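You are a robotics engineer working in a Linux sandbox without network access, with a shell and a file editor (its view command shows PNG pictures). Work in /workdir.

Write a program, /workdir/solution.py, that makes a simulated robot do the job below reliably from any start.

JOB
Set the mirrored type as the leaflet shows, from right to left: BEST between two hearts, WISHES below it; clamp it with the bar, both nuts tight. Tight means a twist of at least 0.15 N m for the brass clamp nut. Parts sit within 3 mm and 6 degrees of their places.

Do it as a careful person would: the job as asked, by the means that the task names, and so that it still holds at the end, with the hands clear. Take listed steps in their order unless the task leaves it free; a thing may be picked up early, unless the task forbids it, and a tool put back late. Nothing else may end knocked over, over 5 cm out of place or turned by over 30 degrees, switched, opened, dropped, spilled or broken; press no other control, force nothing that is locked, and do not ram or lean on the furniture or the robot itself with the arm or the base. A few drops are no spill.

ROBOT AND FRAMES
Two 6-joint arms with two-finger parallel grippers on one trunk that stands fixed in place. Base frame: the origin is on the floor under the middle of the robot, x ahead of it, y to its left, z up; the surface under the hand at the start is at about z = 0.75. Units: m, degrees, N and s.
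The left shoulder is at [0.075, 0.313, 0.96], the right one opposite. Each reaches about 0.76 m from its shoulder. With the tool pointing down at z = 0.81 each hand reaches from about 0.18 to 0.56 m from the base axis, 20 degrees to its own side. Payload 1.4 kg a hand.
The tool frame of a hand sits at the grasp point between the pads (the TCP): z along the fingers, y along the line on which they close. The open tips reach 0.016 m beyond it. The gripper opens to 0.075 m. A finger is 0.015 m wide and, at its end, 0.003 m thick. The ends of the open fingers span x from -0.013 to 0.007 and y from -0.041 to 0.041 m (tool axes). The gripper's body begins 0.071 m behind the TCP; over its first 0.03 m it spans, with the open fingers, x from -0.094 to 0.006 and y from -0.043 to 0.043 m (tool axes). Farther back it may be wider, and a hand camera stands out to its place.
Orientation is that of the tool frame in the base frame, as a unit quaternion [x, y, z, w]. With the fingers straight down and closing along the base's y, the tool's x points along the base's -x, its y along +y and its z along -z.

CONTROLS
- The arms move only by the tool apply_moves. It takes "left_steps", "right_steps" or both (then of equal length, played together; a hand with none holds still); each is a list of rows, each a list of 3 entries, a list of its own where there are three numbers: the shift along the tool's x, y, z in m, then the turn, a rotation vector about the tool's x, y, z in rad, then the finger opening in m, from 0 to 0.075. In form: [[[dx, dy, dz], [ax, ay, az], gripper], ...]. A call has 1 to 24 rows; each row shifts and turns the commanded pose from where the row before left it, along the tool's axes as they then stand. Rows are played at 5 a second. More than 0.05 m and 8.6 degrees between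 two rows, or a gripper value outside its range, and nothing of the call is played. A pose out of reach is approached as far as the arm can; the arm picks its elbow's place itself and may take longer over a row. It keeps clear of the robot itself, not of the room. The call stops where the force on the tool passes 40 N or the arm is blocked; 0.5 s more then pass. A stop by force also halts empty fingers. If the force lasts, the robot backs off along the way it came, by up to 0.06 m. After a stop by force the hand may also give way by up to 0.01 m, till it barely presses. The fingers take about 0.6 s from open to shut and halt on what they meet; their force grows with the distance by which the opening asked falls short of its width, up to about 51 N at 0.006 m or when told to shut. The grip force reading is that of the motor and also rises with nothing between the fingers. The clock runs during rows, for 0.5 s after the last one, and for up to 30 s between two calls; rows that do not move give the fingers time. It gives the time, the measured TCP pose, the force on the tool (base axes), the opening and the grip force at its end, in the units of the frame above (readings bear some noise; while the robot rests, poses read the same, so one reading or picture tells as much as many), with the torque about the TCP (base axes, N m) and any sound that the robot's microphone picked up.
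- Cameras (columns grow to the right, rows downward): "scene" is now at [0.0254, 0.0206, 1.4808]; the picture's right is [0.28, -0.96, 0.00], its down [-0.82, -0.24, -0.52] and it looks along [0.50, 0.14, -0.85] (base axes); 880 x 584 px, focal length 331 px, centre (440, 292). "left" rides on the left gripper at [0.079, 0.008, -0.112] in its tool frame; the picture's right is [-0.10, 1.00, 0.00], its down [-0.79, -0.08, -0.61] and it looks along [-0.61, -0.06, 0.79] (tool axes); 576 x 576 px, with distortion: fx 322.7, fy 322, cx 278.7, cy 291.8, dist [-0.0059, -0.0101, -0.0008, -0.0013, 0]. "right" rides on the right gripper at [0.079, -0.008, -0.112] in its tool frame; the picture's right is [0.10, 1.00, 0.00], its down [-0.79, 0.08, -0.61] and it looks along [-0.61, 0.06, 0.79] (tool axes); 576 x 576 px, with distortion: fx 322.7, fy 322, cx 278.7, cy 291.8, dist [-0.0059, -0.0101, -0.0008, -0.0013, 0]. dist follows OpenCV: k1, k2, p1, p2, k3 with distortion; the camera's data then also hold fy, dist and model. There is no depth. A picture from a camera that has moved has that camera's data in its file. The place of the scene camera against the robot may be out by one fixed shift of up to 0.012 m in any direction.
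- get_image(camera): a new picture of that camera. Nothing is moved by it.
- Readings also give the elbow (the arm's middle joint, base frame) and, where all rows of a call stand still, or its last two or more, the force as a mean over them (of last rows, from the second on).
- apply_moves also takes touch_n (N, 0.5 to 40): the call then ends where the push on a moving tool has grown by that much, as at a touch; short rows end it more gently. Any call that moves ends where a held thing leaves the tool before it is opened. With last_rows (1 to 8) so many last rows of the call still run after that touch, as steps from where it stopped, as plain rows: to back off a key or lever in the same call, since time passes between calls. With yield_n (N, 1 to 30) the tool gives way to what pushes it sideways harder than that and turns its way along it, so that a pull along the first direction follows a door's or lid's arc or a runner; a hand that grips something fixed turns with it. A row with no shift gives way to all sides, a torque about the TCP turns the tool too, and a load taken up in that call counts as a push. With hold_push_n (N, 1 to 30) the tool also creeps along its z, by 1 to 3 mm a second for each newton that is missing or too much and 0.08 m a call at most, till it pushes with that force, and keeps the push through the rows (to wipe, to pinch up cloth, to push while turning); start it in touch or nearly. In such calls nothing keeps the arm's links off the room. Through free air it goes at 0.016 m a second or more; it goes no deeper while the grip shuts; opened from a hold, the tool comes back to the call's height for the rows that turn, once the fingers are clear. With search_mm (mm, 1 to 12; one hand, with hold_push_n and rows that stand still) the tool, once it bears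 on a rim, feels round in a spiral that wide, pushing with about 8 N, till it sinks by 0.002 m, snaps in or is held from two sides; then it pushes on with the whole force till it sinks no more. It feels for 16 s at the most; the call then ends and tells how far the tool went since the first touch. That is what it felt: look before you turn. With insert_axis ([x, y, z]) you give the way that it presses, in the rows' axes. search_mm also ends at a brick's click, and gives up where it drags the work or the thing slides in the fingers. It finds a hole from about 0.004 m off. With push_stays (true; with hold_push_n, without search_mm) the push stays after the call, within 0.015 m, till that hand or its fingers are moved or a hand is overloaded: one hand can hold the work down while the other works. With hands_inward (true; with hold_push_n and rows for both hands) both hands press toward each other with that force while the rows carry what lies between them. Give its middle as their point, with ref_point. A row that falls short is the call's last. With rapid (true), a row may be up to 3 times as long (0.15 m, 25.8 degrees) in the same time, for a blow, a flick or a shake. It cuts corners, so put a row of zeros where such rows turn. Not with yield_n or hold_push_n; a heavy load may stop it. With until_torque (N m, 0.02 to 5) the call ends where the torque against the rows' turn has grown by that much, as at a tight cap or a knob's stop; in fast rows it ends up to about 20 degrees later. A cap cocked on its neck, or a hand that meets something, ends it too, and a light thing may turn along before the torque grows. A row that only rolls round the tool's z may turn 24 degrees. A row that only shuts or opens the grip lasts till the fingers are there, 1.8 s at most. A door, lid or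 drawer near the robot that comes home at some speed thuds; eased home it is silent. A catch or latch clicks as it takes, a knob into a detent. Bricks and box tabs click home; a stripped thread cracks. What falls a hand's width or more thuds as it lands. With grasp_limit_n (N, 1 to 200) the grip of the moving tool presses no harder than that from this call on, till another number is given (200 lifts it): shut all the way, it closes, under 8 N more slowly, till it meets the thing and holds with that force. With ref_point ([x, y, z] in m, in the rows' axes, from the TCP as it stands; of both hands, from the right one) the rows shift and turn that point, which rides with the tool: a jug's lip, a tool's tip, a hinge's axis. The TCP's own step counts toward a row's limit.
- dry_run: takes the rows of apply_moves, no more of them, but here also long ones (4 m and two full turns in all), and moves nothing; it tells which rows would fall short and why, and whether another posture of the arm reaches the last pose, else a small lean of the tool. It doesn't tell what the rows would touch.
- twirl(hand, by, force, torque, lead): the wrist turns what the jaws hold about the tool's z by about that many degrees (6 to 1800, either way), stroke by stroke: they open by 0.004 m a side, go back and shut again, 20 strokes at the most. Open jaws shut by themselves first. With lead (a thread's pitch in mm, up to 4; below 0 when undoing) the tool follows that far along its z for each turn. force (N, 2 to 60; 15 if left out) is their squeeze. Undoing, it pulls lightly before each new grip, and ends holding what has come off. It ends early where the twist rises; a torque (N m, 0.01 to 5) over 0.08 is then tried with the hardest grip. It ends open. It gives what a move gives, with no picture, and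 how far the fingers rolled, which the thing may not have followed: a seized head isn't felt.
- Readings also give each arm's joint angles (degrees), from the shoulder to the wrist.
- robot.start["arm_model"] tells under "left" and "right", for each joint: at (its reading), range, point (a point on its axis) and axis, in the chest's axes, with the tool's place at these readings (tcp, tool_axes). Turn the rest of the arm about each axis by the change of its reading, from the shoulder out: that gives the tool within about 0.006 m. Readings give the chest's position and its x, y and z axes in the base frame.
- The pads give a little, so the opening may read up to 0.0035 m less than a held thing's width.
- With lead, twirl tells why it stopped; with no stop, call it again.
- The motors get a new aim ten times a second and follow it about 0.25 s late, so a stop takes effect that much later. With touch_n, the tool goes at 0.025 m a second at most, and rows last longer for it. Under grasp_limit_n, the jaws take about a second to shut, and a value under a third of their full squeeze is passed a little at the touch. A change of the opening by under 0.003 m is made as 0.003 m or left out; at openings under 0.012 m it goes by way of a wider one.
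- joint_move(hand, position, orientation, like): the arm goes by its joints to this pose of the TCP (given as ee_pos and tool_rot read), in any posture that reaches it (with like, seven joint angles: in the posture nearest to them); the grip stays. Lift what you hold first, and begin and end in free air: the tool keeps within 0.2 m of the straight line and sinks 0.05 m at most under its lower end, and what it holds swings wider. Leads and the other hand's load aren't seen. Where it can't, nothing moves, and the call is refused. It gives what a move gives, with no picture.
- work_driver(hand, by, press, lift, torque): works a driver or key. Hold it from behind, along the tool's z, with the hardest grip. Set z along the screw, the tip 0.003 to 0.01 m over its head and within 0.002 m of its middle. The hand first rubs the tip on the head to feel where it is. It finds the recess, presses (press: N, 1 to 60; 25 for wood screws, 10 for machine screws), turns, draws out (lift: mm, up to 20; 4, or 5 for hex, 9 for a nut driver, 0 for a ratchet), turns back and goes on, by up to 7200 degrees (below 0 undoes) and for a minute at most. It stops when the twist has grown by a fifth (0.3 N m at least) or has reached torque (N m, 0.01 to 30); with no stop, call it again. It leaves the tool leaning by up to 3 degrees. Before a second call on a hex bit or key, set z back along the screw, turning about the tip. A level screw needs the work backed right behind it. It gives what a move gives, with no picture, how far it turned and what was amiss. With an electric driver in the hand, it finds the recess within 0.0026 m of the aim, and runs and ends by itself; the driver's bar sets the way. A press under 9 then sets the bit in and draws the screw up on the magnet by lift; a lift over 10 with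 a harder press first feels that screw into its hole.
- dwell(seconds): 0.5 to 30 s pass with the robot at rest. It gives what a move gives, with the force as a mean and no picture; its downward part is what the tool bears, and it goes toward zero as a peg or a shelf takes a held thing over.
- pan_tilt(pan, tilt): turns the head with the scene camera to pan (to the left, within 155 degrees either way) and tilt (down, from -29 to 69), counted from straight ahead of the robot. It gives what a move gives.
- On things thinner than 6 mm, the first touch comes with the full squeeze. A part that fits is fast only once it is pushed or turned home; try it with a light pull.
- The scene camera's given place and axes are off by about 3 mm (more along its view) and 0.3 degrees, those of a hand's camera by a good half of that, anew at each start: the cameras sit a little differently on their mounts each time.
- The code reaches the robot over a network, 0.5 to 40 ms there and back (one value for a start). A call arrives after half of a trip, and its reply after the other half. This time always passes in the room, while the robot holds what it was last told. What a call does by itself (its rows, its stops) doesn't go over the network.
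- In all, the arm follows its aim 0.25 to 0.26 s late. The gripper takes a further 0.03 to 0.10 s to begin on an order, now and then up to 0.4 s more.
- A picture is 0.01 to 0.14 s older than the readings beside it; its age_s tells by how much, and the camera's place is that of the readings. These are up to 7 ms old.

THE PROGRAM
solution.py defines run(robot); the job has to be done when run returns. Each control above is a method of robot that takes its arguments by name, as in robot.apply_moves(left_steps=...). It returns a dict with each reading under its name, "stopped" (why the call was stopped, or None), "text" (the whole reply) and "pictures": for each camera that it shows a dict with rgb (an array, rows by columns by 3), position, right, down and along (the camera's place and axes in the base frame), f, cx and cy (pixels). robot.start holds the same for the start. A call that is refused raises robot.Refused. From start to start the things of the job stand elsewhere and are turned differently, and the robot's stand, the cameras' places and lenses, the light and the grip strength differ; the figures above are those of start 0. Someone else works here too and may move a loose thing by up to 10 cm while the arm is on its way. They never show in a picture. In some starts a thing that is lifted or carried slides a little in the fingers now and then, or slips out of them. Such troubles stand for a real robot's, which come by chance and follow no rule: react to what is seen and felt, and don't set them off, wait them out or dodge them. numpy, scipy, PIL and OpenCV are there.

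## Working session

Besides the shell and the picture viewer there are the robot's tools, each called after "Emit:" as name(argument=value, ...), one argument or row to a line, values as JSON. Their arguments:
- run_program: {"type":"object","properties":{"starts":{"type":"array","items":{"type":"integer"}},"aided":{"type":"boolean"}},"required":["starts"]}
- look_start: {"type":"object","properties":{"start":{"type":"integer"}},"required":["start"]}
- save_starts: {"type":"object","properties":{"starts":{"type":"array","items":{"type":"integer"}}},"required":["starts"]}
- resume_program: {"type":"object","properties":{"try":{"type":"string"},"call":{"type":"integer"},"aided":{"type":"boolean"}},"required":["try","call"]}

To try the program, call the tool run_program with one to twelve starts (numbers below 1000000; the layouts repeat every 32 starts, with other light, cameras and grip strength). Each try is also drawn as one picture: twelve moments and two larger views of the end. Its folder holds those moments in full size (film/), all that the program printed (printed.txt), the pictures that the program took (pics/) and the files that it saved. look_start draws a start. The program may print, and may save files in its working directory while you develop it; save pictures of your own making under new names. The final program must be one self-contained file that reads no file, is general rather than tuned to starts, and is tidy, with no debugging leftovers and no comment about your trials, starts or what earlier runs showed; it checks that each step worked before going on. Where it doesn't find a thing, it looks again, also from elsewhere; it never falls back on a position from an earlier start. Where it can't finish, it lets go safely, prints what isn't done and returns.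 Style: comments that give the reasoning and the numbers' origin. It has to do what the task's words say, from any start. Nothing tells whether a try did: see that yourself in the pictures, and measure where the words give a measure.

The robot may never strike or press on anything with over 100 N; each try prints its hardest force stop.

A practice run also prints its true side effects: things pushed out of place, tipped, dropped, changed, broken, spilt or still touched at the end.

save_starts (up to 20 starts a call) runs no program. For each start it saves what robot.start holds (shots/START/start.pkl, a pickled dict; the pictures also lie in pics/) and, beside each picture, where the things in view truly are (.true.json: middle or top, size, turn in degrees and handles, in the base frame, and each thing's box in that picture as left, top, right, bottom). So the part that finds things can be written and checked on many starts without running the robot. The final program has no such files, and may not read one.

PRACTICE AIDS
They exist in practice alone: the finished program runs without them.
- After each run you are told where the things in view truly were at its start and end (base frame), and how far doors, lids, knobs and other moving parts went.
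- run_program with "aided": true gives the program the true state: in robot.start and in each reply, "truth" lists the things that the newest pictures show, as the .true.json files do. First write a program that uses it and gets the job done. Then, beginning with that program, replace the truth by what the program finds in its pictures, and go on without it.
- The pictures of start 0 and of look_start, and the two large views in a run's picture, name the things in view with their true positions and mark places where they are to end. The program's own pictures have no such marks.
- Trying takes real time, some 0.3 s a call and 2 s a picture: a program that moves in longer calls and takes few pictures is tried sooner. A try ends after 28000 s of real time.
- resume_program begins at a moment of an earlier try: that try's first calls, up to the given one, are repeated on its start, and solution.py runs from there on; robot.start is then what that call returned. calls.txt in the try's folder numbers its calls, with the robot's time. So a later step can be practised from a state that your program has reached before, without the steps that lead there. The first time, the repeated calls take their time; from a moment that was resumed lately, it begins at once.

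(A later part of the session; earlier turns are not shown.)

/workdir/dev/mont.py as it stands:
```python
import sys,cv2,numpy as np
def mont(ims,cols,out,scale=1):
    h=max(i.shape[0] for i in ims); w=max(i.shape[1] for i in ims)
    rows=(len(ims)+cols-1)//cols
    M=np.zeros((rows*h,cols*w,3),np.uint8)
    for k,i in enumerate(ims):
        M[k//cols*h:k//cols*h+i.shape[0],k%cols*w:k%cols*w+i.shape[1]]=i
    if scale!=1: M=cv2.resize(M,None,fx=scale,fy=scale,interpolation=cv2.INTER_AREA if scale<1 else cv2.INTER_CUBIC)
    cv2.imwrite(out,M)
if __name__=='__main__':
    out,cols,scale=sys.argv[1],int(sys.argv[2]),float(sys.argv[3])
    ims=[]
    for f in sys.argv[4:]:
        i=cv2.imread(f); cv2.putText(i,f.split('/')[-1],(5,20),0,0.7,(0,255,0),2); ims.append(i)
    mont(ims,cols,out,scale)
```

```bash
cd /workdir && cat src/a_geometry.py src/b_shapes.py src/c_vision.py
```

```text
import collections
import copy
import itertools

import cv2
import numpy as np
from scipy.spatial.transform import Rotation

MM = 0.001
EX, EY, EZ = np.eye(3)
HANDS = ("left", "right")


class Failure(Exception):
    """A step didn't work."""


# ---------------------------------------------------------------- poses (4 x 4 matrices)

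def pose(rot=None, pos=None):
    out = np.eye(4)
    if rot is not None:
        out[:3, :3] = rot
    if pos is not None:
        out[:3, 3] = pos
    return out


def inv(T):
    return pose(T[:3, :3].T, -T[:3, :3].T @ T[:3, 3])


def rotation(vector):
    return cv2.Rodrigues(np.asarray(vector, float))[0]


def rotvec(R):
    return Rotation.from_matrix(R).as_rotvec()


def about(axis, degrees):
    return rotation(np.asarray(axis, float) * np.radians(degrees))


def apply(T, points):
    return np.asarray(points) @ T[:3, :3].T + T[:3, 3]


def shifted(T, by):
    return pose(T[:3, :3], T[:3, 3] + by)


def unit(v):
    return v / (np.linalg.norm(v, axis=-1, keepdims=True) + 1e-12)


def distance(a, b):
    """Between two poses' origins."""
    return float(np.linalg.norm(a[:3, 3] - b[:3, 3]))


def angle(a, b):
    """Between two poses' orientations, in degrees."""
    return float(np.degrees(np.arccos(np.clip((np.trace(a[:3, :3].T @ b[:3, :3]) - 1) / 2, -1, 1))))


def heading(v):
    return float(np.degrees(np.arctan2(v[1], v[0])))


def wrap(degrees):
    return (degrees + 180.0) % 360.0 - 180.0


def tool_down(yaw, pitch=0.0, roll=0.0):
    """Fingers down and the camera on the robot's side, then turned by yaw about the vertical.
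    pitch turns about the closing line (above 0 the camera comes down), roll tips that line."""
    return about(EZ, yaw) @ about(EX, roll) @ about(EY, -pitch) @ np.diag([-1.0, 1.0, -1.0])


# ---------------------------------------------------------------- the arm
# Link lengths and ranges are those of robot.start["arm_model"]. The joints are counted so that
# both arms share one formula: 1 and 6 about +z, 2 to 4 about +y, 5 about +x.

ARM_BASE = {"left": np.array([0.06, 0.3, 0.96]), "right": np.array([0.06, -0.3, 0.96])}
SHOULDER_OUT, UPPER_ARM, FOREARM, WRIST_LINK = 0.02, 0.264, np.array([0.245, 0.06]), 0.074
WRIST_IN_TOOL = np.array([-0.044, 0.0, -0.1663])
JOINT_LOW = np.radians([-145, -88, 2, -88, -88, -118])
JOINT_HIGH = np.radians([145, 118, 156, 88, 88, 118])      # the elbow less, as the hand would meet the arm
JOINT_AXES = np.array([EZ, EY, EY, EY, EX, EZ])
JOINT_ZERO = np.radians([0, 0, 90, 90, 0, 0])
LINKS = np.array([[0, 0, 0], [SHOULDER_OUT, 0, 0], [0, 0, UPPER_ARM], [FOREARM[0], 0, FOREARM[1]],
                  [0, 0, -WRIST_LINK], [0, 0, 0]])
FLANGE = pose(np.diag([-1.0, 1.0, -1.0]), [WRIST_IN_TOOL[0], 0.0, WRIST_IN_TOOL[2]])


def joint_frames(hand, q):
    T = pose(pos=ARM_BASE[hand])
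    frames = []
    for link, axis, turn in zip(LINKS, JOINT_AXES, q - JOINT_ZERO):
        T = T @ pose(rotation(axis * turn), link)
        frames.append(T)
    return frames


def forward(hand, q):
    return joint_frames(hand, q)[-1] @ FLANGE


def inverse(hand, T):
    """Joint angles (elbow up) for tool poses of shape (..., 4, 4), and the room that is left in
    degrees to the nearest joint's end or to the stretched arm; below 0 is out of reach."""
    R = T[..., :3, :3]
    wrist = T[..., :3, 3] + R @ WRIST_IN_TOOL - ARM_BASE[hand]
    q1 = np.arctan2(wrist[..., 1], wrist[..., 0])
    out = np.stack([np.cos(q1), np.sin(q1), 0 * q1], -1)
    side = np.stack([-np.sin(q1), np.cos(q1), 0 * q1], -1)
    z = R[..., 2]
    q5 = np.arcsin(np.clip((z * side).sum(-1), -1, 1))
    slope = np.arctan2(-(z * out).sum(-1), -z[..., 2])
    axis5 = out * np.cos(slope)[..., None] - EZ * np.sin(slope)[..., None]
    q6 = np.arctan2(-(R[..., 1] * axis5).sum(-1), -(R[..., 0] * axis5).sum(-1))
    r = np.hypot(wrist[..., 0], wrist[..., 1]) + WRIST_LINK * np.sin(slope) - SHOULDER_OUT
    h = wrist[..., 2] + WRIST_LINK * np.cos(slope)
    fore, span = np.hypot(*FOREARM), np.hypot(r, h)
    cosine = (span ** 2 - UPPER_ARM ** 2 - fore ** 2) / (2 * UPPER_ARM * fore)
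    bend = np.arccos(np.clip(cosine, -1, 0.993))      # it stays 1 mm short of being stretched
    q2 = np.arctan2(r, h) - np.arctan2(fore * np.sin(bend), UPPER_ARM + fore * np.cos(bend))
    q3 = bend + np.arctan2(FOREARM[1], FOREARM[0])
    q = np.stack([q1, q2, q3, slope + np.pi - q2 - q3, q5, q6], -1)
    room = np.degrees(np.minimum(q - JOINT_LOW, JOINT_HIGH - q).min(-1))
    # A nearly stretched arm is ill-conditioned: 1 mm of spare span counts as 1 degree of room.
    return q, np.minimum(room, (UPPER_ARM + fore - span) / MM)


def read_pose(reply, hand):
    return pose(Rotation.from_quat(reply[hand + "_tool_rot"]).as_matrix(), reply[hand + "_ee_pos"])


def between(a, b, share):
    """The pose that lies this share of the way from a to b."""
    turn = rotvec(a[:3, :3].T @ b[:3, :3])
    return pose(a[:3, :3] @ rotation(turn * share), a[:3, 3] + share * (b[:3, 3] - a[:3, 3]))
# ---------------------------------------------------------------- solid shapes
# A box is a pose and three half sizes.

def box(low, high, unit_length=MM):
    low, high = np.array(low) * unit_length, np.array(high) * unit_length
    return pose(pos=(low + high) / 2), np.abs(high - low) / 2


def placed(T, boxes):
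    return [(T @ frame, half) for frame, half in boxes]


SIGNS = np.array(list(itertools.product((-1, 1), repeat=3)))


def corners(boxes):
    return np.concatenate([apply(frame, SIGNS * half) for frame, half in boxes])


def gaps(points, boxes, limit=0.03):
    """Each point's distance from the nearest box, below 0 inside one, and no more than limit."""
    flat = points.reshape(-1, 3)
    out = np.full(len(flat), limit)
    x, y, z = np.ascontiguousarray(flat.T)
    for frame, half in boxes:
        middle, span = frame[:3, 3], np.abs(frame[:3, :3]) @ half + limit
        near = np.flatnonzero((np.abs(y - middle[1]) < span[1]) & (z < middle[2] + span[2]))
        near = near[np.abs(x[near] - middle[0]) < span[0]]
        if len(near):
            beyond = np.abs((flat[near] - middle) @ frame[:3, :3]) - half
            gap = np.linalg.norm(np.maximum(beyond, 0), axis=1) + np.minimum(beyond.max(1), 0)
            out[near] = np.minimum(out[near], gap)
    return out.reshape(points.shape[:-1])


def in_sight(points, eye, boxes):
    """Which points an eye, or eyes of shape (n, 1, 3), see past the boxes. Points on a box's
    surface count as outside it."""
    seen = True
    for frame, half in boxes:
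        start, way = apply(inv(frame), points), (eye - points) @ frame[:3, :3] + 1e-9
        a, b = (0.1 * MM - half - start) / way, (half - 0.1 * MM - start) / way
        low, high = np.minimum(a, b), np.maximum(a, b)
        enter = np.maximum(np.maximum(low[..., 0], low[..., 1]), low[..., 2])
        leave = np.minimum(np.minimum(high[..., 0], high[..., 1]), high[..., 2])
        seen = seen & ((enter > leave) | (leave < 0) | (enter > 1))
    return seen


# A finger as the other hand's camera shows it, in mm and tool axes: at each z, how far it reaches
# back along x and how thick it is. Its front edge is straight, at x = 7.
FINGER = np.array([[-62, -90, 25], [-50, -90, 24], [-36, -70, 18], [-22, -45, 12], [-12, -34, 7], [0, -21, 5], [17, -4, 2.5]])
FINGER_FRONT = 7


def finger_points(gap, side, levels):
    points = []
    for z in levels:
        back, thick = (np.interp(z, FINGER[:, 0], FINGER[:, k]) for k in (1, 2))
        for x in np.linspace(back, FINGER_FRONT, int((FINGER_FRONT - back) / (7 if z > -20 else 14)) + 2):
            points += [[x * MM, side * (gap / 2 + y * MM), z * MM] for y in (0, thick)]
    return np.array(points)


def gripper_points(gap):
    """Points on the outside of the hand, and for each the distance that it should keep."""
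    fingers = np.concatenate([finger_points(gap, side, (17, 11, 4, -4, -12, -22, -36, -50)) for side in (-1, 1)])
    body = [(x, y, z) for x in np.linspace(-94, 7, 5) for y in (-45, -15, 15, 45) for z in (-55, -85)]
    wrist = [(-44 + 36 * np.cos(a), 36 * np.sin(a), z) for a in np.arange(8) * np.pi / 4 for z in (-130, -195)]
    camera = [(x, y, z) for x, z in ((92, -105), (74, -108), (104, -128), (45, -112)) for y in (-20, 0, 20)]
    points = np.concatenate([fingers, np.array(body + wrist + camera) * MM])
    # The tips are steered by sight; farther up, an error of 2 degrees in the hand's lean adds to that.
    return points, np.minimum(1.5 * MM + 0.035 * np.linalg.norm(points - [0, 0, 0.017], axis=1), 6 * MM)
# ---------------------------------------------------------------- pictures and edge fitting

MIX = np.array([[0.4, 1, 1], [0.45, 0, -1], [0.15, -1, 0]], np.float32)   # RGB to light, warm, reddish


class View:
    """One picture with its camera's pose; pixel (0, 0) is the middle of the top left pixel."""

    def __init__(self, picture, rows=None):
        rgb = np.asarray(picture["rgb"])[:rows]
        self.focal = np.array([picture["f"], picture.get("fy", picture["f"])], float)
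        self.centre = np.array([picture["cx"], picture["cy"]], float) - 0.5
        self.dist = np.asarray(picture.get("dist", np.zeros(5)), float)
        u, _, vt = np.linalg.svd(np.stack([picture["right"], picture["down"], picture["along"]], 1))
        self.camera = self.given = pose(u @ vt, picture["position"])
        self.free = np.ones(rgb.shape[:2], np.uint8)
        self.smooth = cv2.GaussianBlur(rgb.astype(np.float32), (0, 0), 0.6) + np.float32(12)
        self.edges = self.nearness = None

    @property
    def channels(self):
        """Logarithms make steps of brightness and of colour independent of exposure and colour cast."""
        return np.log(self.smooth) @ MIX

    def pixels(self, local):
        """Of points in the camera's own frame."""
        xy = local[..., :2] / np.maximum(local[..., 2:], 0.01)
        x, y = xy[..., 0], xy[..., 1]
        k1, k2, p1, p2, _ = self.dist
        r2 = np.minimum(x * x + y * y, 2.5)
        radial = 1 + k1 * r2 + k2 * r2 * r2
        bent = np.stack([x * radial + 2 * p1 * x * y + p2 * (r2 + 2 * x * x),
                         y * radial + 2 * p2 * x * y + p1 * (r2 + 2 * y * y)], -1)
        return bent * self.focal + self.centre

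    def project(self, points):
        return self.pixels(apply(inv(self.camera), points))

    def on_plane(self, px, z):
        """Where the lines of sight through these pixels meet the level plane at height z."""
        px = np.asarray(px, float)
        local = np.concatenate([(px - self.centre) / self.focal, np.ones(px.shape[:-1] + (1,))], -1)
        for _ in range(2):
            local[..., :2] += (px - self.pixels(local)) / self.focal
        rays = local @ self.camera[:3, :3].T
        return self.camera[:3, 3] + rays * ((z - self.camera[2, 3]) / np.minimum(rays[..., 2:], -0.02))

    def sample(self, image, px):
        flat = np.asarray(px, np.float32).reshape(-1, px.shape[-2] if px.ndim > 2 else 1, 2)
        values = cv2.remap(image, flat, None, cv2.INTER_LINEAR, borderMode=cv2.BORDER_REPLICATE)
        return values.reshape(px.shape[:-1] + image.shape[2:])

    def hide(self, points, margin=3):
        """Takes what a convex thing with these corners covers, and a margin in pixels, out of use."""
        local = apply(inv(self.camera), points)
        if local[:, 2].min() > 0.02:
            hull = cv2.convexHull(np.rint(self.pixels(local)).astype(np.int32))
            cv2.fillConvexPoly(self.free, hull, 0)
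            if margin:
                cv2.polylines(self.free, [hull], True, 0, 2 * margin)

    def without(self, boxes, margin=3):
        """A copy in which these boxes are out of use."""
        view = copy.copy(self)
        view.free = self.free.copy()
        for one in boxes:
            view.hide(corners([one]), margin)
        return view

    def sees(self, px, border=4):
        """Which pixels lie in the picture and are in use."""
        h, w = self.free.shape
        x, y = np.rint(px[..., 0]).astype(int), np.rint(px[..., 1]).astype(int)
        inside = (x >= border) & (x < w - border) & (y >= border) & (y < h - border)
        return inside & (self.free[np.clip(y, 0, h - 1), np.clip(x, 0, w - 1)] > 0)


# An edge point is a row: place (3), tangent (3), kind. Seen from outside a face whose outline runs
# anticlockwise, the kind tells what lies inside the outline.
ANY, DARKER, LIGHTER, GREYER, REDDER = range(5)


def edge_points(outline, kind, step, closed=True, trim=0.0):
    outline = np.asarray(outline, float)
    out = []
    for a, b in zip(outline, np.roll(outline, -1, 0) if closed else outline[1:]):
        length = np.linalg.norm(b - a)
        count = max(1, int(round((length - 2 * trim) / step)))
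        along = (trim + (np.arange(count) + 0.5) / count * (length - 2 * trim)) / length
        out.append(np.column_stack([a + along[:, None] * (b - a),
                                    np.tile(np.append((b - a) / length, kind), (count, 1))]))
    return np.concatenate(out)


def rectangle(half_x, half_y, z, x=0.0, y=0.0):
    return np.array([[x + half_x, y + half_y, z], [x - half_x, y + half_y, z],
                     [x - half_x, y - half_y, z], [x + half_x, y - half_y, z]])


def edge_pixels(view, local_pose, edges):
    """Camera-frame points, their pixels, and the picture's normals that point into the outline."""
    local = apply(local_pose, edges[:, :3])
    px = view.pixels(local)
    tangent = unit(view.pixels(local + 0.2 * MM * edges[:, 3:6] @ local_pose[:3, :3].T) - px)
    return local, px, np.stack([tangent[:, 1], -tangent[:, 0]], 1)


def edge_strength(steps, kind):
    """How well steps of (light, warm, reddish), taken inward, fit each kind of edge."""
    light, warm, reddish = steps[..., 0], steps[..., 1], steps[..., 2]
    return np.select([kind == DARKER, kind == LIGHTER, kind == GREYER, kind == REDDER],
                     [-light, light, -0.5 * warm - 0.5 * light, reddish],
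                     np.sqrt(light ** 2 + 0.7 * warm ** 2))


def find_edges(view, px, normal, kind, radius):
    """The offset along each normal of the best edge within radius pixels, and its strength."""
    offsets = np.arange(-radius - 1.0, radius + 1.01, 0.5)
    side = np.stack([-normal[:, 1], normal[:, 0]], 1)
    line = px[:, None] + offsets[:, None] * normal[:, None]
    profile = sum(view.sample(view.smooth, line + k * side[:, None]) for k in (-1, 0, 1))
    # A ratio to the mean, as the logarithm would draw a blurred edge toward its dark side.
    profile = (profile / profile.mean(1, keepdims=True)) @ MIX
    strength = edge_strength(profile[:, 2:] - profile[:, :-2], kind[:, None])
    offsets = offsets[1:-1]
    inner = strength[:, 1:-1]
    peaks = (inner >= strength[:, :-2]) & (inner >= strength[:, 2:]) & (inner > 0)
    # Beyond about 0.04 a pixel an edge is certain; of two certain ones the nearer is meant.
    merit = peaks * inner / (np.abs(inner) + 0.04) * np.exp(-0.5 * (offsets[1:-1] / radius) ** 2)
    best, rows = merit.argmax(1) + 1, np.arange(len(px))
    before, top, after = (strength[rows, best + k] for k in (-1, 0, 1))
    fraction = np.clip(0.5 * (before - after) / np.minimum(before - 2 * top + after, -1e-6), -0.5, 0.5)
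    return offsets[best] + 0.5 * fraction, np.where(merit.max(1) > 0, top, 0.0)


def fit_pose(views, edges_for, start, sigma, radii, prior=None, axes=np.eye(3), weak=0.012):
    """Fits a model's pose to the edges in the views, with a shrinking search radius.

    edges_for gives the model's visible edge points for a camera at a place in the model's frame.
    sigma is how far the pose may leave the prior: metres along, radians about these axes of the model.
    Returns the pose, the share of the visible points that lie on an edge, and their number."""
    T, prior = start.copy(), start if prior is None else prior
    axes = np.kron(np.eye(2), axes)
    stiffness = axes / np.asarray(sigma, float) ** 2 @ axes.T
    share, count = 0.0, 0
    for radius in radii:
        found = []
        for view in views:
            local_pose = inv(view.camera) @ T
            edges = edges_for(inv(local_pose)[:3, 3])
            local, px, normal = edge_pixels(view, local_pose, edges)
            keep = view.sees(px) & (local[:, 2] > 0.03)
            if keep.any():
                offset, strength = find_edges(view, px[keep], normal[keep], edges[keep, 6], radius)
                found.append((view, edges[keep, :3], px[keep] + offset[:, None] * normal[keep], normal[keep],
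                              np.clip(strength / weak - 1.0, 0.0, 1.0)))
        count = sum(len(f[1]) for f in found)
        if count < 8:
            return T, 0.0, count
        for scale in (0.6 * radius, 0.4 * radius, 0.3 * radius):
            off = inv(prior) @ T
            normal_matrix = stiffness
            gradient = -stiffness @ np.concatenate([off[:3, 3], cv2.Rodrigues(off[:3, :3])[0].ravel()])
            good = 0.0
            for view, points, target, normal, trust in found:
                local_pose = inv(view.camera) @ T
                local = apply(local_pose, points)
                miss = ((target - view.pixels(local)) * normal).sum(1)
                pull = normal * view.focal / local[:, 2:]
                pull = np.column_stack([pull, -(pull * local[:, :2]).sum(1) / local[:, 2]]) @ local_pose[:3, :3]
                jacobian = np.column_stack([pull, np.cross(points, pull)])
                weight = trust / (1 + (miss / max(scale, 0.6)) ** 2) ** 2 / max(scale, 1.0) ** 2
                normal_matrix = normal_matrix + (jacobian.T * weight) @ jacobian
                gradient = gradient + (jacobian.T * weight) @ miss
                good += (trust * (np.abs(miss) < 1.0)).sum()
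            step = np.linalg.solve(normal_matrix, gradient)
            T = T @ pose(rotation(step[3:]), step[:3])
            share = good / count
    return T, share, count


def loose(mm, degrees):
    """The sigma of fit_pose; each argument is one number or three."""
    return np.concatenate([np.broadcast_to(mm, 3) * MM, np.radians(np.broadcast_to(degrees, 3))])


def edge_maps(view, kinds, spread):
    """For each kind, 16 maps of how well each pixel's neighbourhood fits an edge of that direction."""
    gx, gy = (cv2.Sobel(view.channels, cv2.CV_32F, *d, scale=0.125) for d in ((1, 0), (0, 1)))
    kernel = np.ones((2 * spread + 1,) * 2, np.uint8)
    maps = {}
    for kind in kinds:
        size = np.hypot(edge_strength(gx, np.array(kind)), edge_strength(gy, np.array(kind)))
        maps[kind] = []
        for k in range(8 if kind == ANY else 16):
            turn = k * np.pi / 8
            across = edge_strength(gx * np.float32(np.cos(turn)) + gy * np.float32(np.sin(turn)), np.array(kind))
            fit = (np.maximum(across, 0) / (size + 1e-4)) ** 4 * size ** 2 / (size ** 2 + 0.02 ** 2)
            fit = cv2.blur(cv2.dilate(fit * view.free, kernel), kernel.shape)
            maps[kind].append(np.pad(fit, PAD))
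        if kind == ANY:
            maps[kind] *= 2
    return maps


PAD = 120


def shift_scores(view, maps, T, edges, reach, stride):
    """The model's fit for each shift of its picture by up to reach pixels, and those shifts."""
    local, px, normal = edge_pixels(view, inv(view.camera) @ T, edges)
    reach = reach // stride * stride
    shifts = np.arange(-reach, reach + 1, stride)
    total = np.zeros((len(shifts),) * 2, np.float32)
    bins = np.rint(np.arctan2(normal[:, 1], normal[:, 0]) / (np.pi / 8)).astype(int) % 16
    h, w = view.free.shape
    for (x, y), k, kind in zip(np.rint(px).astype(int).tolist(), bins.tolist(), edges[:, 6].astype(int).tolist()):
        if reach - PAD <= x < w + PAD - reach and reach - PAD <= y < h + PAD - reach:
            total += maps[kind][k][y + PAD - reach:y + PAD + reach + 1:stride, x + PAD - reach:x + PAD + reach + 1:stride]
    return total / len(edges), shifts


def moved_in_picture(view, T, shift):
    """The pose, turned about the camera so that its picture shifts by so many pixels."""
    local = apply(inv(view.camera), T[:3, 3])
    wanted = local / local[2] + np.append(shift / view.focal, 0.0)
    swing = pose(rotation(np.cross(unit(local), unit(wanted))))
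    return view.camera @ swing @ inv(view.camera) @ T
```

```bash
cd /workdir && cat src/d_chase.py src/e_parts.py src/f_world.py src/h_setup.py src/i_survey.py
```

```text
# ---------------------------------------------------------------- the chase
# Sizes were measured in close pictures. The chase's frame lies in the middle of its top face,
# x along the red arrow (the letters' up), y to the left.

DESK_Z, BOARD_Z, CHASE_Z, STUD_TOP_Z, TYPE_TOP_Z = 0.750, 0.759, 0.771, 0.792, 0.795
DESK_FRONT = -255 * MM
CHASE_HALF = np.array([45, 125]) * MM
POCKET_HALF = np.array([15.3, 10.35]) * MM
POCKETS = [np.array([x, (k - 2.5) * 24, 0]) * MM for x in (22, -22) for k in range(6)]
TEXT = ["heart", "B", "E", "S", "T", "heart", "W", "I", "S", "H", "E", "S"]   # as POCKETS: from the right
STUD_Y = 108 * MM
ARROW = np.array([[19.25, 94.45, 0], [27, 94.45, 0], [27, 88.5, 0], [38, 98, 0],
                  [27, 107.5, 0], [27, 101.55, 0], [19.25, 101.55, 0]]) * MM


def chase_edges(step=4 * MM, filled=()):
    """A function that gives the chase's edge points for a camera at a given place."""
    fixed = [edge_points(ARROW, REDDER, step / 2, trim=1 * MM)]
    fixed += [edge_points(rectangle(*POCKET_HALF, 0, *place[:2]), DARKER, step, trim=2 * MM)
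              for k, place in enumerate(POCKETS) if k not in filled]
    rim = rectangle(*CHASE_HALF, 0)
    sides = [(a, np.cross(unit(b - a), EZ), edge_points([a, b], GREYER, step, False, 8 * MM))
             for a, b in zip(rim, np.roll(rim, -1, 0))]

    def visible(eye):
        # A side that faces the camera is as grey as the top, so its upper edge doesn't show.
        return np.concatenate(fixed + [points for a, out, points in sides if (eye - a) @ out < 0])
    return visible


def search_picture(view, guesses, reach, coarse=chase_edges(10 * MM)):
    """The three poses, each a guess shifted by up to reach pixels, in which these edges fit best."""
    maps = edge_maps(view, (DARKER, GREYER, REDDER), 1)
    found = []
    for guess in guesses:
        scores, shifts = shift_scores(view, maps, guess, coarse(apply(inv(guess), view.camera[:3, 3])), reach, 2)
        down, right = np.unravel_index(scores.argmax(), scores.shape)
        found.append((scores.max(), moved_in_picture(view, guess, shifts[[right, down]])))
    return [T for _, T in sorted(found, key=lambda f: -f[0])[:3]]
# ---------------------------------------------------------------- the loose parts
# Sizes (mm) were fitted to close pictures. A block's frame lies in its middle: z toward the letter,
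# x the letter's up. Its foot sticks out along x, and the bar clamps it there.

FOOT_TOP, BODY_TOP, LETTER_TOP, FOOT_HALF, BODY_HALF, WIDTH_HALF = -7, 14.1, 15, 14.9, 11, 10

# The mirrored letters as traced from above, "right,up" in mm; further outlines are holes.
LETTERS = {
    "heart": ["0,5 -2,6.8 -4.5,7.6 -7.2,6.3 -8.65,3.35 -7.8,.4 0,-7.6 7.8,.4 8.65,3.35 7.2,6.3 4.5,7.6 2,6.8"],
    "B": ["8.2,9.4 -2,9.4 -5.4,8.3 -6.9,6.2 -7.1,4 -6.3,2.1 -4.4,.6 -7,-.9 -8.2,-3.3 -8.1,-5.5 -7,-7.4 -5,-8.7 "
          "-2.2,-9.4 8.2,-9.4", "4.4,1.8 -.8,1.8 -2.7,2.5 -3.3,4.2 -2.8,5.9 -1,6.6 4.4,6.6",
          "4.4,-6.6 -1.6,-6.6 -3.6,-5.8 -4.4,-3.8 -3.7,-1.8 -1.8,-1 4.4,-1"],
    "E": ["7.7,9.4 -7.1,9.4 -7.1,6.6 3.8,6.6 3.8,1.6 -6.3,1.6 -6.3,-1.3 3.8,-1.3 3.8,-6.6 -7.7,-6.6 -7.7,-9.4 7.7,-9.4"],
    "S": ["-1.5,9.4 -4.2,8.8 -6.4,7.1 -7.3,4.9 -3.8,4.4 -2.1,6.4 .9,6.8 2.8,6.2 3.6,4.4 2.5,2.7 -3.9,1 -6.3,-.4 "
          "-7.8,-3 -7.4,-6.2 -5.7,-8.1 -3.2,-9.2 1.9,-9.4 5,-8.5 7,-6.8 8,-4.6 4.4,-4 2.6,-6.3 -.6,-6.7 -3.3,-5.8 "
          "-4.1,-3.9 -2.6,-2 3.2,-.5 5.6,.7 7.2,3.3 6.8,6.6 5.1,8.3 2.3,9.3"],
    "T": ["8.1,9.4 -8.1,9.4 -8.1,6.6 -1.9,6.6 -1.9,-9.4 1.9,-9.4 1.9,6.6 8.1,6.6"],
    "W": ["-8.8,9.4 -5.4,-9.4 -2.4,-9.4 0,4.5 2.4,-9.4 5.4,-9.4 8.8,9.4 6.2,9.4 3.8,-4.5 1.3,9.4 -1.3,9.4 -3.8,-4.5 "
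          "-6.2,9.4"],
    "I": ["1.9,9.4 -1.9,9.4 -1.9,-9.4 1.9,-9.4"],
    "H": ["-4.2,9.4 -8,9.4 -8,-9.4 -4.2,-9.4 -4.2,-1.25 4.2,-1.25 4.2,-9.4 8,-9.4 8,9.4 4.2,9.4 4.2,1.9 -4.2,1.9"],
    "A": ["2.2,9.4 -2.2,9.4 -8.8,-9.4 -5.2,-9.4 -3.6,-4.6 3.6,-4.6 5.2,-9.4 8.8,-9.4", "0,6 2.5,-1.7 -2.5,-1.7"],
    "F": ["6.9,9.4 -7,9.4 -7,6.5 3.1,6.5 3.1,.4 -6.7,.4 -6.7,-2.5 3.1,-2.5 3.1,-9.4 6.9,-9.4"],
    "N": ["8,9.4 3.6,9.4 -4.6,-4.4 -4.6,9.4 -8,9.4 -8,-9.4 -3.5,-9.4 4.6,4.6 4.6,-9.4 8,-9.4"],
}
OUTLINES = {name: [np.array([[float(up), -float(right), LETTER_TOP] for right, up in (p.split(",") for p in text.split())]) * MM
                   for text in texts] for name, texts in LETTERS.items()}
LETTER_EDGES = {name: np.concatenate([edge_points(outline, DARKER, 2 * MM) for outline in outlines])
                for name, outlines in OUTLINES.items()}
HALF_TURN, FLIP = pose(about(EZ, 180)), pose(about(EX, 180))


def ring(radius, z, count, kind=ANY):
    turn = np.arange(count) * 2 * np.pi / count
    c, s, flat = np.cos(turn), np.sin(turn), 0 * turn
    return np.column_stack([c * radius * MM, s * radius * MM, flat + z * MM, np.sign(z) * -s, np.sign(z) * c, flat, flat + kind])


def block_outline(step):
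    profile = [(FOOT_HALF, -15), (FOOT_HALF, FOOT_TOP), (BODY_HALF, FOOT_TOP), (BODY_HALF, BODY_TOP)]
    profile += [(-x, z) for x, z in reversed(profile)]
    ends = np.array([[(x, y, z) for x, z in profile] for y in (-WIDTH_HALF, WIDTH_HALF)]) * MM
    return np.concatenate([edge_points(end, ANY, step, trim=0.8 * MM) for end in ends]
                          + [edge_points(pair, ANY, step, False, 1 * MM) for pair in zip(*ends)])


# Two faces that the fingers can take: the closing line, the faces' middle and distance, the lean about
# that line from which the part safely falls into its first stance, how far beside the middle the
# fingers may lie, and the cost of a poor hold.
Jaw = collections.namedtuple("Jaw", "closing middle width lean aside cost")


class Part:
    """A loose thing. Its kind gives
    shape, hull:  its boxes and its outermost points;
    fine, coarse: its edges;
    warmth:       the least log(red / blue) that it shows under any light;
    stances:      how it can lie, each with the turn after which it looks the same;
    jaws, depths: where it is gripped, and how far the fingertips pass a jaw's middle, the best first;
    asides, tips: how far they lie beside it, and by how much the closing line may be tipped;
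    drop:         from how high it may be let go where the fingers stick out under it;
    swivel:       by how many degrees a picture may correct its turn in the fingers;
    middle:       where that lies in its frame."""

    glyph, evidence, merit, home = None, 0.0, 1.0, False
    asides, tips, drop, swivel, middle = (0, 3, -3), (0,), 0.0, 0.01, np.zeros(3)
    screens = ()      # boxes that may hide some of it

    def __init__(self, T):
        self.pose = T

    @property
    def boxes(self):
        return placed(self.pose, self.shape)

    @property
    def name(self):
        return (self.glyph + " " if self.glyph else "") + type(self).__name__.lower()

    @property
    def ready(self):
        """Whether enough is known about how it lies for it to go home in one grip."""
        return self.pose[2, 2] > np.cos(np.radians(4))

    @classmethod
    def visible(cls, edges, eye):
        return in_sight(edges[:, :3], eye, cls.shape)

    def own_edges(self, eye):
        return self.fine[self.visible(self.fine, eye)]

    def edges(self, eye):
        """Those that show to an eye at this place in the part's frame."""
        own = self.own_edges(eye)
        return own[in_sight(own[:, :3], eye, placed(inv(self.pose), self.screens))] if self.screens else own


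class Block(Part):
    shape = [box((-FOOT_HALF, -WIDTH_HALF, -15), (FOOT_HALF, WIDTH_HALF, FOOT_TOP)),
             box((-BODY_HALF, -WIDTH_HALF, -15), (BODY_HALF, WIDTH_HALF, BODY_TOP))]
    hull = corners(shape)
    fine, coarse, warmth = block_outline(2 * MM), block_outline(4.5 * MM), 0.25
    # Upright, on its T-shaped side, on its front (leaning on foot and top edge), on its letter.
    stances = [(np.eye(3), 180), (about(EX, 90), 360), (about(EY, 100.4), 360), (about(EX, 180), 180)]
    # It tips over at 35 degrees about x and at 46 about y.
    jaws = [Jaw(EX, 3.6 * EZ, 22, 20, 9, 0), Jaw(EY, 0 * EZ, 20, 30, 3, 0), Jaw(EZ, 0 * EZ, 30, 0, 3, 0.5),
            Jaw(EX, -11 * EZ, 29.8, 20, 3, 0.4)]
    depths, asides = (7, 3, 0), (0, 3, -3, 6, -6, -9)

    @property
    def ready(self):
        return self.glyph is not None

    def own_edges(self, eye):
        own = super().own_edges(eye)
        if self.glyph is None or unit(eye - EZ * LETTER_TOP * MM)[2] < 0.3:
            return own
        # The letter is raised and dark all over: on the camera's side its outline is that of its base.
        letter = LETTER_EDGES[self.glyph].copy()
        letter[(np.cross(letter[:, 3:6], EZ) * (eye - letter[:, :3])).sum(1) > 0, 2] = BODY_TOP * MM
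        # The face's own rim is so close to the letter that the two would be mistaken from afar.
        return np.concatenate([own[(own[:, 2] < (BODY_TOP - 0.1) * MM) | (np.linalg.norm(eye) < 0.165)], letter])


class Nut(Part):
    """A knurled disc of 24 mm, with its axis along z. Four boxes stand in for it. It is 10 mm high with
    the collar on its underside, and takes the thread only with that collar down."""
    shape = [(pose(about(EZ, turn)), np.array([11.1, 4.6, 5]) * MM) for turn in (0, 45, 90, 135)]
    hull = np.concatenate([ring(12, z, 24)[:, :3] for z in (-5, 5)])
    fine = np.concatenate([ring(11.15, 5, 36), ring(11.6, -2.3, 36), ring(3.1, 5, 12), ring(3.1, -5, 12)])
    coarse, warmth = fine[::2], 0.8
    stances = [(np.eye(3), 0), (about(EX, 180), 0), (about(EX, 90), 360)]
    jaws, depths = [Jaw(about(EZ, turn) @ EX, 0 * EZ, 24, 40, 3, 0) for turn in range(0, 180, 15)], (3, 1, -1)
    rise = 0.0      # mm that the fingers keep higher when they turn it, after they have met the bar
    twists = ()     # N m, as read while it was turned

    @property
    def twist(self):
        """What it has withstood three times."""
        return sorted((0.0, 0.0, 0.0, *self.twists))[-3]

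    def weigh(self, evidence):
        """Adds evidence that the frame's z points away from the collar. Returns the frame's turn that makes it so."""
        total = np.clip(self.evidence + evidence, -6, 6)
        self.evidence = abs(total)
        return FLIP if total < 0 else np.eye(4)

    @classmethod
    def visible(cls, edges, eye):
        way = unit(eye - edges[:, :3])
        from_side = (way[..., :2] * unit(edges[:, :2])).sum(-1) > 0
        return (way[..., 2] * np.sign(edges[:, 2]) > 0.15) | (from_side & (np.hypot(*edges[:, :2].T) > 5 * MM))


BAR_GRIP = 92      # from the bar's middle; the fingers have room only beyond the rows' ends, at 70
OTHER_END = pose(about(EZ, 180), [0, -2 * BAR_GRIP * MM, 0])


def bar_outline():
    """Only the rounded ends tell where the bar lies lengthwise, so their points lie closer. The holes
    are left out, as their two rims are mistaken for each other."""
    end = np.array([(9.45, 116.7), (8.6, 118.8), (6.45, 119.7), (-6.45, 119.7), (-8.6, 118.8), (-9.45, 116.7)])
    edges = []
    for sign, z in itertools.product((1, -1), (-3.8, 3.8)):
        rim = np.column_stack([sign * np.vstack([end, -end[0]]) - [0, BAR_GRIP], np.full(7, z)]) * MM
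        edges += [edge_points(rim[:6], ANY, 1 * MM, False), edge_points(rim[5:], ANY, 4 * MM, False)]
    return np.concatenate(edges)


class Bar(Part):
    """240 by 19 by 8 mm, less its bevels. Its frame lies where it is gripped, y toward the nearer end."""
    shape = [box((-9.45, -119.7 - BAR_GRIP, -3.8), (9.45, 119.7 - BAR_GRIP, 3.8))]
    hull = np.array([(x, y - BAR_GRIP, z) for x in (-10, 10) for y in range(-120, 121, 10) for z in (-4, 4)]) * MM
    fine = coarse = bar_outline()
    stances = [(np.eye(3), 360)]
    jaws, depths, asides = [Jaw(EX, 0 * EZ, 19.2, 0, 0, 0), Jaw(EX, -BAR_GRIP * EY, 19.2, 0, 0, 0.3)], (4, 2, 0, -2), (0,)
    # It may lie so far ahead that only a hand that leans forward reaches it.
    tips, drop = (0, 4, -4, 8, -8, 12, -12, 16, -16, 20, -20), 5 * MM
    swivel, middle, ready = 1.0, -BAR_GRIP * MM * EY, True
# ---------------------------------------------------------------- what stands on the desk

class World:
    """The parts, and the fixed things as they were measured from the chase's top, in mm."""

    def __init__(self, chase):
        self.chase, self.parts = chase, []
        self.seen = chase      # as a hand's camera last showed it; the loose board may creep a little
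        self.unseen = []       # where parts may lie that aren't known yet
        self.doubts = []       # where a part was thought to be that a close look didn't bear out
        desk, board, studs = ((z - CHASE_Z) / MM for z in (DESK_Z, BOARD_Z, STUD_TOP_Z))
        self.ground = placed(chase, [box((-600, -900, -200), (600, 900, desk)), box((-65, -330, -200), (125, 330, board))])
        self.studs = placed(chase, [box((-3, y - 3, 0), (3, y + 3, studs)) for y in (-STUD_Y / MM, STUD_Y / MM)])
        brackets = [box((26 * x, 105 * y, -50), (53 * x, 133 * y, 0)) for x in (-1, 1) for y in (-1, 1)]
        self.frame = placed(chase, brackets + [box((-45, -125, -50), (45, 125, 0))])
        # Behind the board: the leaflet, which leans back by 28 degrees, a box, an organiser and pens.
        leaflet = placed(pose(about(EY, 28), [0.135, 0, desk * MM]), [box((0, 172, -50), (100, 600, 305))])
        self.behind = placed(chase, leaflet + [box((225, -70, -50), (500, 172, 70)), box((178, -240, -50), (500, -140, 85)),
                                               box((205, -700, -50), (500, -70, 150))])
        self.rests = placed(chase, [box((78, y - 5, board), (114, y + 5, -4)) for y in (-60, 60)])
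        # What shows edges in a picture without being a loose part: solid things, and the outlines of
        # the board and of the desk's front, and the board's label.
        self.scenery = (self.studs + self.rests + placed(chase, [box((-54, -134, board), (54, 134, 0)),
                                                                 box((-61, 248, board), (-46, 325, board))]))
        outlines = [rectangle(0.095, 0.33, z * MM, 0.03) for z in (board, desk)] + [rectangle(0.3, 0.9, desk * MM, 0.045)]
        self.lines = [apply(chase, np.linspace(a, b, 30)) for outline in outlines for a, b in zip(outline, np.roll(outline, 1, 0))]

    @property
    def type(self):
        """The blocks that are set, by pocket."""
        return {part.pocket: part for part in self.parts if isinstance(part, Block) and part.home}

    @property
    def type_boxes(self):
        return [one for k in self.type for one in placed(self.seen @ seat(k), Block.shape)]

    def floor(self, points):
        """The height of what lies under each point."""
        local = apply(inv(self.chase), points)[..., :2]

        def within(middle, half):
            return (np.abs(local - middle[:2]) < half).all(-1)

        on_type = np.any([within(POCKETS[k], 0.012) for k in self.type] + [within(EZ, 0)], 0)
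        return np.select([on_type, within(EZ, CHASE_HALF), within(0.03 * EX, (0.095, 0.33))], [TYPE_TOP_Z, CHASE_Z, BOARD_Z], DESK_Z)

    def boxes(self, but=()):
        return (self.ground + self.studs + self.rests + self.frame + self.behind + self.unseen
                + [one for part in self.parts if part not in but for one in part.boxes])

    def clearance(self, tools, gap, but=(), carried=None, limit=0.03):
        """For each of the tool poses (n, 4, 4), the least distance that the hand has to spare.
        carried are further points in tool axes."""
        points, keep = gripper_points(gap)
        if carried is not None:
            points, keep = np.concatenate([points, carried]), np.append(keep, np.full(len(carried), 2 * MM))
        spread = points @ tools[:, :3, :3].transpose(0, 2, 1) + tools[:, None, :3, 3]
        return (gaps(spread, self.boxes(but), limit) - keep).min(1)
# ---------------------------------------------------------------- finding the chase, calibrating

HEAD_AIMS = ((0, 58), (15, 50), (-15, 50))      # pan and tilt


def levelled(T, z):
    return pose(about(EZ, heading(T[:3, 0])), [T[0, 3], T[1, 3], z])


def find_chase(robot):
    """With the head's camera. Its error of about a centimetre only shifts the frame of all that
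    follows, as the arms are then calibrated against the chase."""
    for pan, tilt in HEAD_AIMS:
        robot.pan_tilt(pan=pan, tilt=tilt)
        view = View(robot.get_image(camera="scene")["pictures"]["scene"])
        guesses = [pose(about(EZ, yaw), [x, y, CHASE_Z]) for x in np.arange(0.35, 0.66, 0.05)
                   for y in np.arange(-0.2, 0.21, 0.1) for yaw in range(-16, 17, 4)]
        fits = []
        for T in search_picture(view, guesses, 30):
            T[:3, 3] = view.on_plane(view.project(T[:3, 3]), CHASE_Z)
            fits.append(fit_pose([view], chase_edges(), levelled(T, CHASE_Z), loose((20, 20, 5), (0.3, 0.3, 5)), (3, 2, 2)))
        T, share, _ = max(fits, key=lambda f: f[1])
        if share > 0.55:
            return levelled(T, CHASE_Z)
    raise Failure("the chase was not found")


def calibrate(hand, world, looks=8):
    """Looks at the chase from postures that differ as much as they can in every joint."""
    chase = world.chase
    options = np.array([hand.viewpoint(apply(chase, [0, along * hand.side, 0]), tool_down(*turns), away, lead)
                        for turns in itertools.product(range(-150, 151, 30), (-10, 5, 20, 35), (-25, 0, 25))
                        for away, lead, along in ((0.18, 25, 0.03), (0.23, 22, 0.0), (0.23, 32, 0.04), (0.28, 30, 0.0))])
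    options = options[hand.room(options) > 8]
    spare = world.clearance(options, OPEN, limit=0.08)
    q = hand.joints(options)[0]
    q = q / q.std(0)
    novelty = 100.0 - np.linalg.norm(q - q.mean(0), axis=1)
    for _ in range(looks + 5):
        # Until the first pictures are in, the fingers may be 3 cm from where they are thought to be.
        hand.margin = 0.05 if len(hand.samples) < 2 else 0.025
        best = np.argmax(np.where(spare > hand.margin, novelty, -1))
        novelty = np.minimum(novelty, np.linalg.norm(q - q[best], axis=1))
        hand.travel(options[best], world)
        view = hand.look()
        # Before the first fit the camera may point 6 degrees off, which is 35 pixels.
        guesses = [chase @ pose(about(EZ, turn), [0, 0, dz]) for turn in (-6, -3, 0, 3, 6) for dz in (-0.015, 0, 0.015)]
        fits = [fit_pose([view], chase_edges(), T, loose(30, 10), (8, 6, 4, 3, 2, 2))
                for T in search_picture(view, guesses, 70)]
        seen, share, count = max(fits, key=lambda f: f[1])
        if share > 0.7 and count > 150:
            hand.learn(view, seen, chase)
        if len(hand.samples) == looks:
            break
    if len(hand.samples) < 5:
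        raise Failure(f"the {hand.name} camera didn't see the chase often enough")
    hand.margin = TRAVEL_MARGIN
# ---------------------------------------------------------------- looking over the desk

def desk_grid(chase, xs, ys, step=0.03):
    """Points at a block's half height over this stretch of the chase's frame."""
    return apply(chase, [[x, y, 0.0] for x in np.arange(xs[0], xs[1] + 1e-6, step) for y in np.arange(ys[0], ys[1] + 1e-6, step)])


def look_over(hand, world, spots, times=3, most=12):
    """Takes pictures till each spot has shown so many times, each time from another side."""
    targets = spots[np.unique(np.floor(spots[:, :2] / 0.06), axis=0, return_index=True)[1]]
    turns = [tool_down(*t) for t in itertools.product(range(-150, 151, 30), (-15, 0, 15, 30), (-20, 0, 20))]
    options = np.array([hand.viewpoint(np.zeros(3), R, away, 17) for R in turns for away in (0.22, 0.27)])
    options = np.concatenate([options + pose(np.zeros((3, 3)), target) * [[1], [1], [1], [0]] for target in targets])
    options = options[hand.room(options) > 8]
    options = options[np.random.default_rng(len(world.parts)).permutation(len(options))[:1200]]
    options = options[world.clearance(options, hand.gap, limit=0.04) > 0.025]
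    if not len(options):
        return []
    cameras = options @ hand.camera_in_tool
    sights = spots - cameras[:, None, :3, 3]
    ranges = np.linalg.norm(sights, axis=2)
    free = cv2.erode(hand.blank.free, np.ones((41, 41), np.uint8), borderValue=0)
    px = np.clip(np.rint(hand.blank.pixels(sights @ cameras[:, :3, :3])).astype(int), 0, np.array(free.shape[::-1]) - 1)
    sights /= ranges[..., None]
    # Beyond 0.35 m a letter's stroke is under 4 pixels wide; in a flat view things hide each other.
    worth = free[px[..., 1], px[..., 0]] * (ranges < 0.35) * (sights[..., 2] < -0.6) * np.minimum(1, 0.28 / ranges)
    need, chosen = np.full(len(spots), float(times)), []
    while len(chosen) < most:
        gain = worth @ np.where(need > 0.3, need, 0) ** 1.5
        best = gain.argmax()
        if gain[best] < 0.5 + 0.04 * len(spots):
            break
        chosen.append(options[best])
        need -= worth[best]
        worth = worth * np.where(worth[best] > 0, np.minimum(1, np.linalg.norm(sights - sights[best], axis=2) / 0.35), 1)
    views = []
    while chosen:
        nearest = np.abs(hand.joints(np.array(chosen))[0] - hand.q).max(1).argmin()
        hand.travel(chosen.pop(nearest), world)
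        views.append(hand.look())
    return views
```

```bash
cd /workdir && cat dev/t122.py dev/x_bar2.py dev/x_main.py dev/lib.py; cat dev/t119.py; ls runs | tail -25
```

```text
from lib import *
from PIL import Image
def scene(path):
    j=json.load(open(path[:-4]+'.json'));j['rgb']=np.array(Image.open(path).convert('RGB'));v=View(j);v.rgb=j['rgb'];return v
if __name__=='__main__':
    run='038_start83'
    C=pickle.load(open(f'/workdir/runs/{run}/C.pkl','rb'))['C'];W=World(C)
    v=scene(sorted(glob.glob(f'/workdir/runs/{run}/pics/*scene.png'))[-1])
    e=spot_bar(v,W);im=canvas(v,2)
    for p in e: cv2.circle(im,tuple(np.rint(p*2).astype(int).tolist()),4,(0,255,0),1)
    c=np.rint(v.project(C[:3,3])*2).astype(int);sl=np.s_[c[1]-220:c[1]+220,c[0]-400:c[0]+400]
    red=cv2.resize(np.clip(v.channels[...,2]*250,0,255).astype(np.uint8),None,fx=2,fy=2)
    cv2.imwrite('/tmp/a.png',np.hstack([im[sl],cv2.cvtColor(red,cv2.COLOR_GRAY2BGR)[sl]]))
# stress test of the bar: PLAN letters: r = lay, lift off, back on the rests; d = lay, lift off, drop it somewhere; s = ... stopover
PLAN=open('/workdir/dev/bar_plan.txt').read().split()[0]
class Again(BaseException): pass
_let_go=let_go;_MODE=[0]
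def let_go(hand,width,slack=SLACK):
    if _MODE[0] and isinstance(hand.part,Bar) and hand.part.home: raise Again
    _let_go(hand,width,slack)
_lay=Job.lay_bar
def _stress(self):
    W=self.world;rng=np.random.default_rng(int(abs(W.chase[0,3])*1e7)+len(PLAN))
    for c in PLAN:
        _MODE[0]=1
        try: _lay(self);dbg('UNEXPECTED home');return
        except Again: pass
        finally: _MODE[0]=0
        hand=self.busy;bar=hand.part;bar.home=False;W.parts.remove(bar)
        side=np.sign(apply(inv(W.chase),hand.pose[:3,3])[1])
        dbg('CYCLE',c,truth(hand,'bar'))
        try:
            hand.play([hand.joints(hand.biased(W.seen@over_studs(side,h,t,(0,0),w)@hand.grip))[0] for h,t,w in ((4,1,1),(6,2,-1),(8,3,1),(10,4,-1),(13,5,1),(16,6,-1),(19,7,0),(23,8,0),(28,8,0),(35,8,0),(45,8,0))])
            hand.go(hand.biased(W.seen@over_studs(side,50,0)@hand.grip))
            if c=='r':
                T=W.chase@pose(pos=[.096,0,0])@over_studs(side,-4)
                if hand.room(T@hand.grip)<4: c='s'
                else: put_down(Move(0,hand,hand.grip,hand.grip,hand.width,SLACK,T,T),W)
            if c=='s': put_down(set_aside(hand,W),W)
            if c=='d':
                for _ in range(30):
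                    T=W.chase@pose(pos=[rng.uniform(-.01,.1),rng.uniform(-.01,.01),0])@over_studs(side,rng.uniform(35,60),rng.uniform(0,6),(0,0),rng.uniform(-4,4))
                    if hand.room(T@hand.grip)>4: break
                hand.go(hand.biased(T@hand.grip));hand.play([.035]*5);hand.play([0.]*4);dbg('DROPPED from',apply(inv(W.chase),T[:3,3])*1000,truth(hand,'bar'))
                raise Failure('dropped')
        except Failure as f:
            dbg('   test:',f);self.recover(f)
    _lay(self)
Job.lay_bar=_stress
if 'nonuts' in open('/workdir/dev/bar_plan.txt').read(): Job.tighten=lambda self:None
import traceback
def _prepare(self):
    H,C=dev_setup(self.robot,{h.name:h for h in self.hands});self.world=World(C);_JOB.append(self)
Job.prepare=_prepare
def _with_cp(name,label):
    f=getattr(Job,name)
    def g(self,*a):
        r=f(self,*a)
        if r is not False: checkpoint(self,label+''.join(str(x) for x in a))
        return r
    setattr(Job,name,g)
for _n,_l in (('survey','survey'),('set_type','type'),('lay_bar','bar'),('screw','screw')): _with_cp(_n,_l)
_run=run
_print=print
def run(robot):
    global print
    print=lambda *a,**k: _print(*a,**k) if k else (_print(*a),_print('>>',*a,file=_TXT))
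    try:
        if robot.start['clock']>1:
            job=dev_restore(robot);st=job.stage
            try:
                if st.startswith(('survey','fill')): job.set_type()
                if st.startswith(('survey','fill','type')): job.lay_bar()
                job.tighten();print('DONE')
            except Failure as e: print('GAVE UP',e)
            job.finish()
        else: _run(robot)
    except Exception: dbg(traceback.format_exc());raise
import glob as _g
for _f in sorted(_g.glob('/workdir/src/*.py')): exec(compile(open(_f).read(),_f,'exec'))
import pickle,json,sys,time,glob,os
from mont import mont
np.set_printoptions(precision=2,suppress=True,linewidth=170)
def load_views(run):
    out=[]
    with open(glob.glob(f'/workdir/runs/{run}/views.pkl')[0],'rb') as f:
        while True:
            try: out.append(pickle.load(f))
            except EOFError: return out
def mkview(r):
    g=r['given']
    rgb=cv2.imdecode(r['png'],1)[...,::-1].copy()
    v=View(dict(rgb=rgb,f=r['focal'][0],fy=r['focal'][1],cx=r['centre'][0]+.5,cy=r['centre'][1]+.5,dist=r['dist'],right=g[:3,0],down=g[:3,1],along=g[:3,2],position=g[:3,3]),BODY_ROW);v.camera=r['camera'];v.rgb=rgb[:400]
    v.tool=r['tool'];v.q=r['q'];v.rec=r
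    hide_hand(v,r['gap'])
    return v
def canvas(v,s=2): return cv2.resize(v.rgb[...,::-1],None,fx=s,fy=s,interpolation=cv2.INTER_CUBIC)
def dots(im,v,P,col=(0,255,0),s=2,r=1):
    for p in v.project(P).reshape(-1,2): cv2.circle(im,tuple(np.rint((p+.5)*s-.5).astype(int).tolist()),r,col,-1) if r else im.__setitem__(tuple(np.clip(np.rint((p[::-1]+.5)*s-.5).astype(int),0,np.array(im.shape[:2])-1)),col)
    return im
def load_all(path):
    out=[]
    with open(path,'rb') as f:
        while True:
            try: out.append(pickle.load(f))
            except EOFError: return out
CH=np.array([(.455,.04),(.505,.04),(.505,-.01),(.505,-.11),(.505,.09),(.455,.09),(.555,-.06)])
def dataset(run):
    R=load_views(run);C=pickle.load(open(f'/workdir/runs/{run}/C.pkl','rb'))['C']
    off=np.append(C[:2,3]-CH[np.argmin(np.linalg.norm(CH-C[:2,3],axis=1))],0)
    T={}
    s=int(run.split('start')[1])%32
    ts=[t for c in ('scene','left','right') for t in json.load(open(f'/workdir/shots/{s}/pics/000_{c}.true.json'))['things']]+[t for r in R for t in r['truth'] or []]
    for t in ts:
        if 'size' in t and ('block' in t['name'] or 'nut' in t['name']):
            t=dict(t);t['p']=np.array(t['centre'])+off;t['short']=t['name'].replace(' type block','').replace('letter ','').replace('brass clamp ','')
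            if not any(u['name']==t['name'] and np.linalg.norm(u['p']-t['p'])<.004 for u in T.values()): T[len(T)]=t
    return [r for r in R if r['tag']=='survey'],C,list(T.values())
SURVEYS=['014_start%d'%s for s in (0,1,2,3,4,5,6,7,8,10,13,14)]
def dbg(*a): pass
# bar finder on the first survey views, with perturbed head estimates
from lib import *
import lib
lib.dbg=lambda *a:None
rng=np.random.default_rng(0)
for d in sorted(glob.glob('/workdir/runs/03[56]_start*/views.pkl')):
    run=d.split('/')[-2]
    R=[]
    with open(d,'rb') as f:
        try:
            while len(R)<30: R.append(pickle.load(f))
        except Exception: pass
    R=[r for r in R if r['tag']=='survey' and not r.get('parts')]
    if not R: continue
    C=pickle.load(open(f'/workdir/runs/{run}/C.pkl','rb'))['C'];W=World(C)
    out=[];t=time.time()
    for off in ((-12,-12),(9,9),(12,6),(-5,3)):
        eye=np.array([.03,0,1.48])
        ends=[apply(C,np.array([97+o,y+rng.normal()*3,2])*MM) for o,y in zip(off,(120,-120))]
        options=[[eye+(e-eye)*((CHASE_Z+z*MM-eye[2])/(e[2]-eye[2])) for z in (0,-17,-8,28)] for e in ends]
        bar=fit_bar([mkview(r) for r in R],W,[bar_between(a,b) for a,b in itertools.product(*options)])
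        out.append('%.2f %s'%(bar.merit,((inv(C)@bar.pose)[:3,3]*1000).round()))
    print(run,len(R),*out,'%.1fs'%((time.time()-t)/4),flush=True)
033_start54
033_start56
034_start54
035_start10
035_start18
035_start19
035_start2
035_start22
035_start24
035_start31
035_start36
035_start50
035_start8
036_start65
036_start66
036_start67
036_start68
036_start73
036_start74
036_start82
036_start83
036_start86
036_start88
037_start83
038_start83
```

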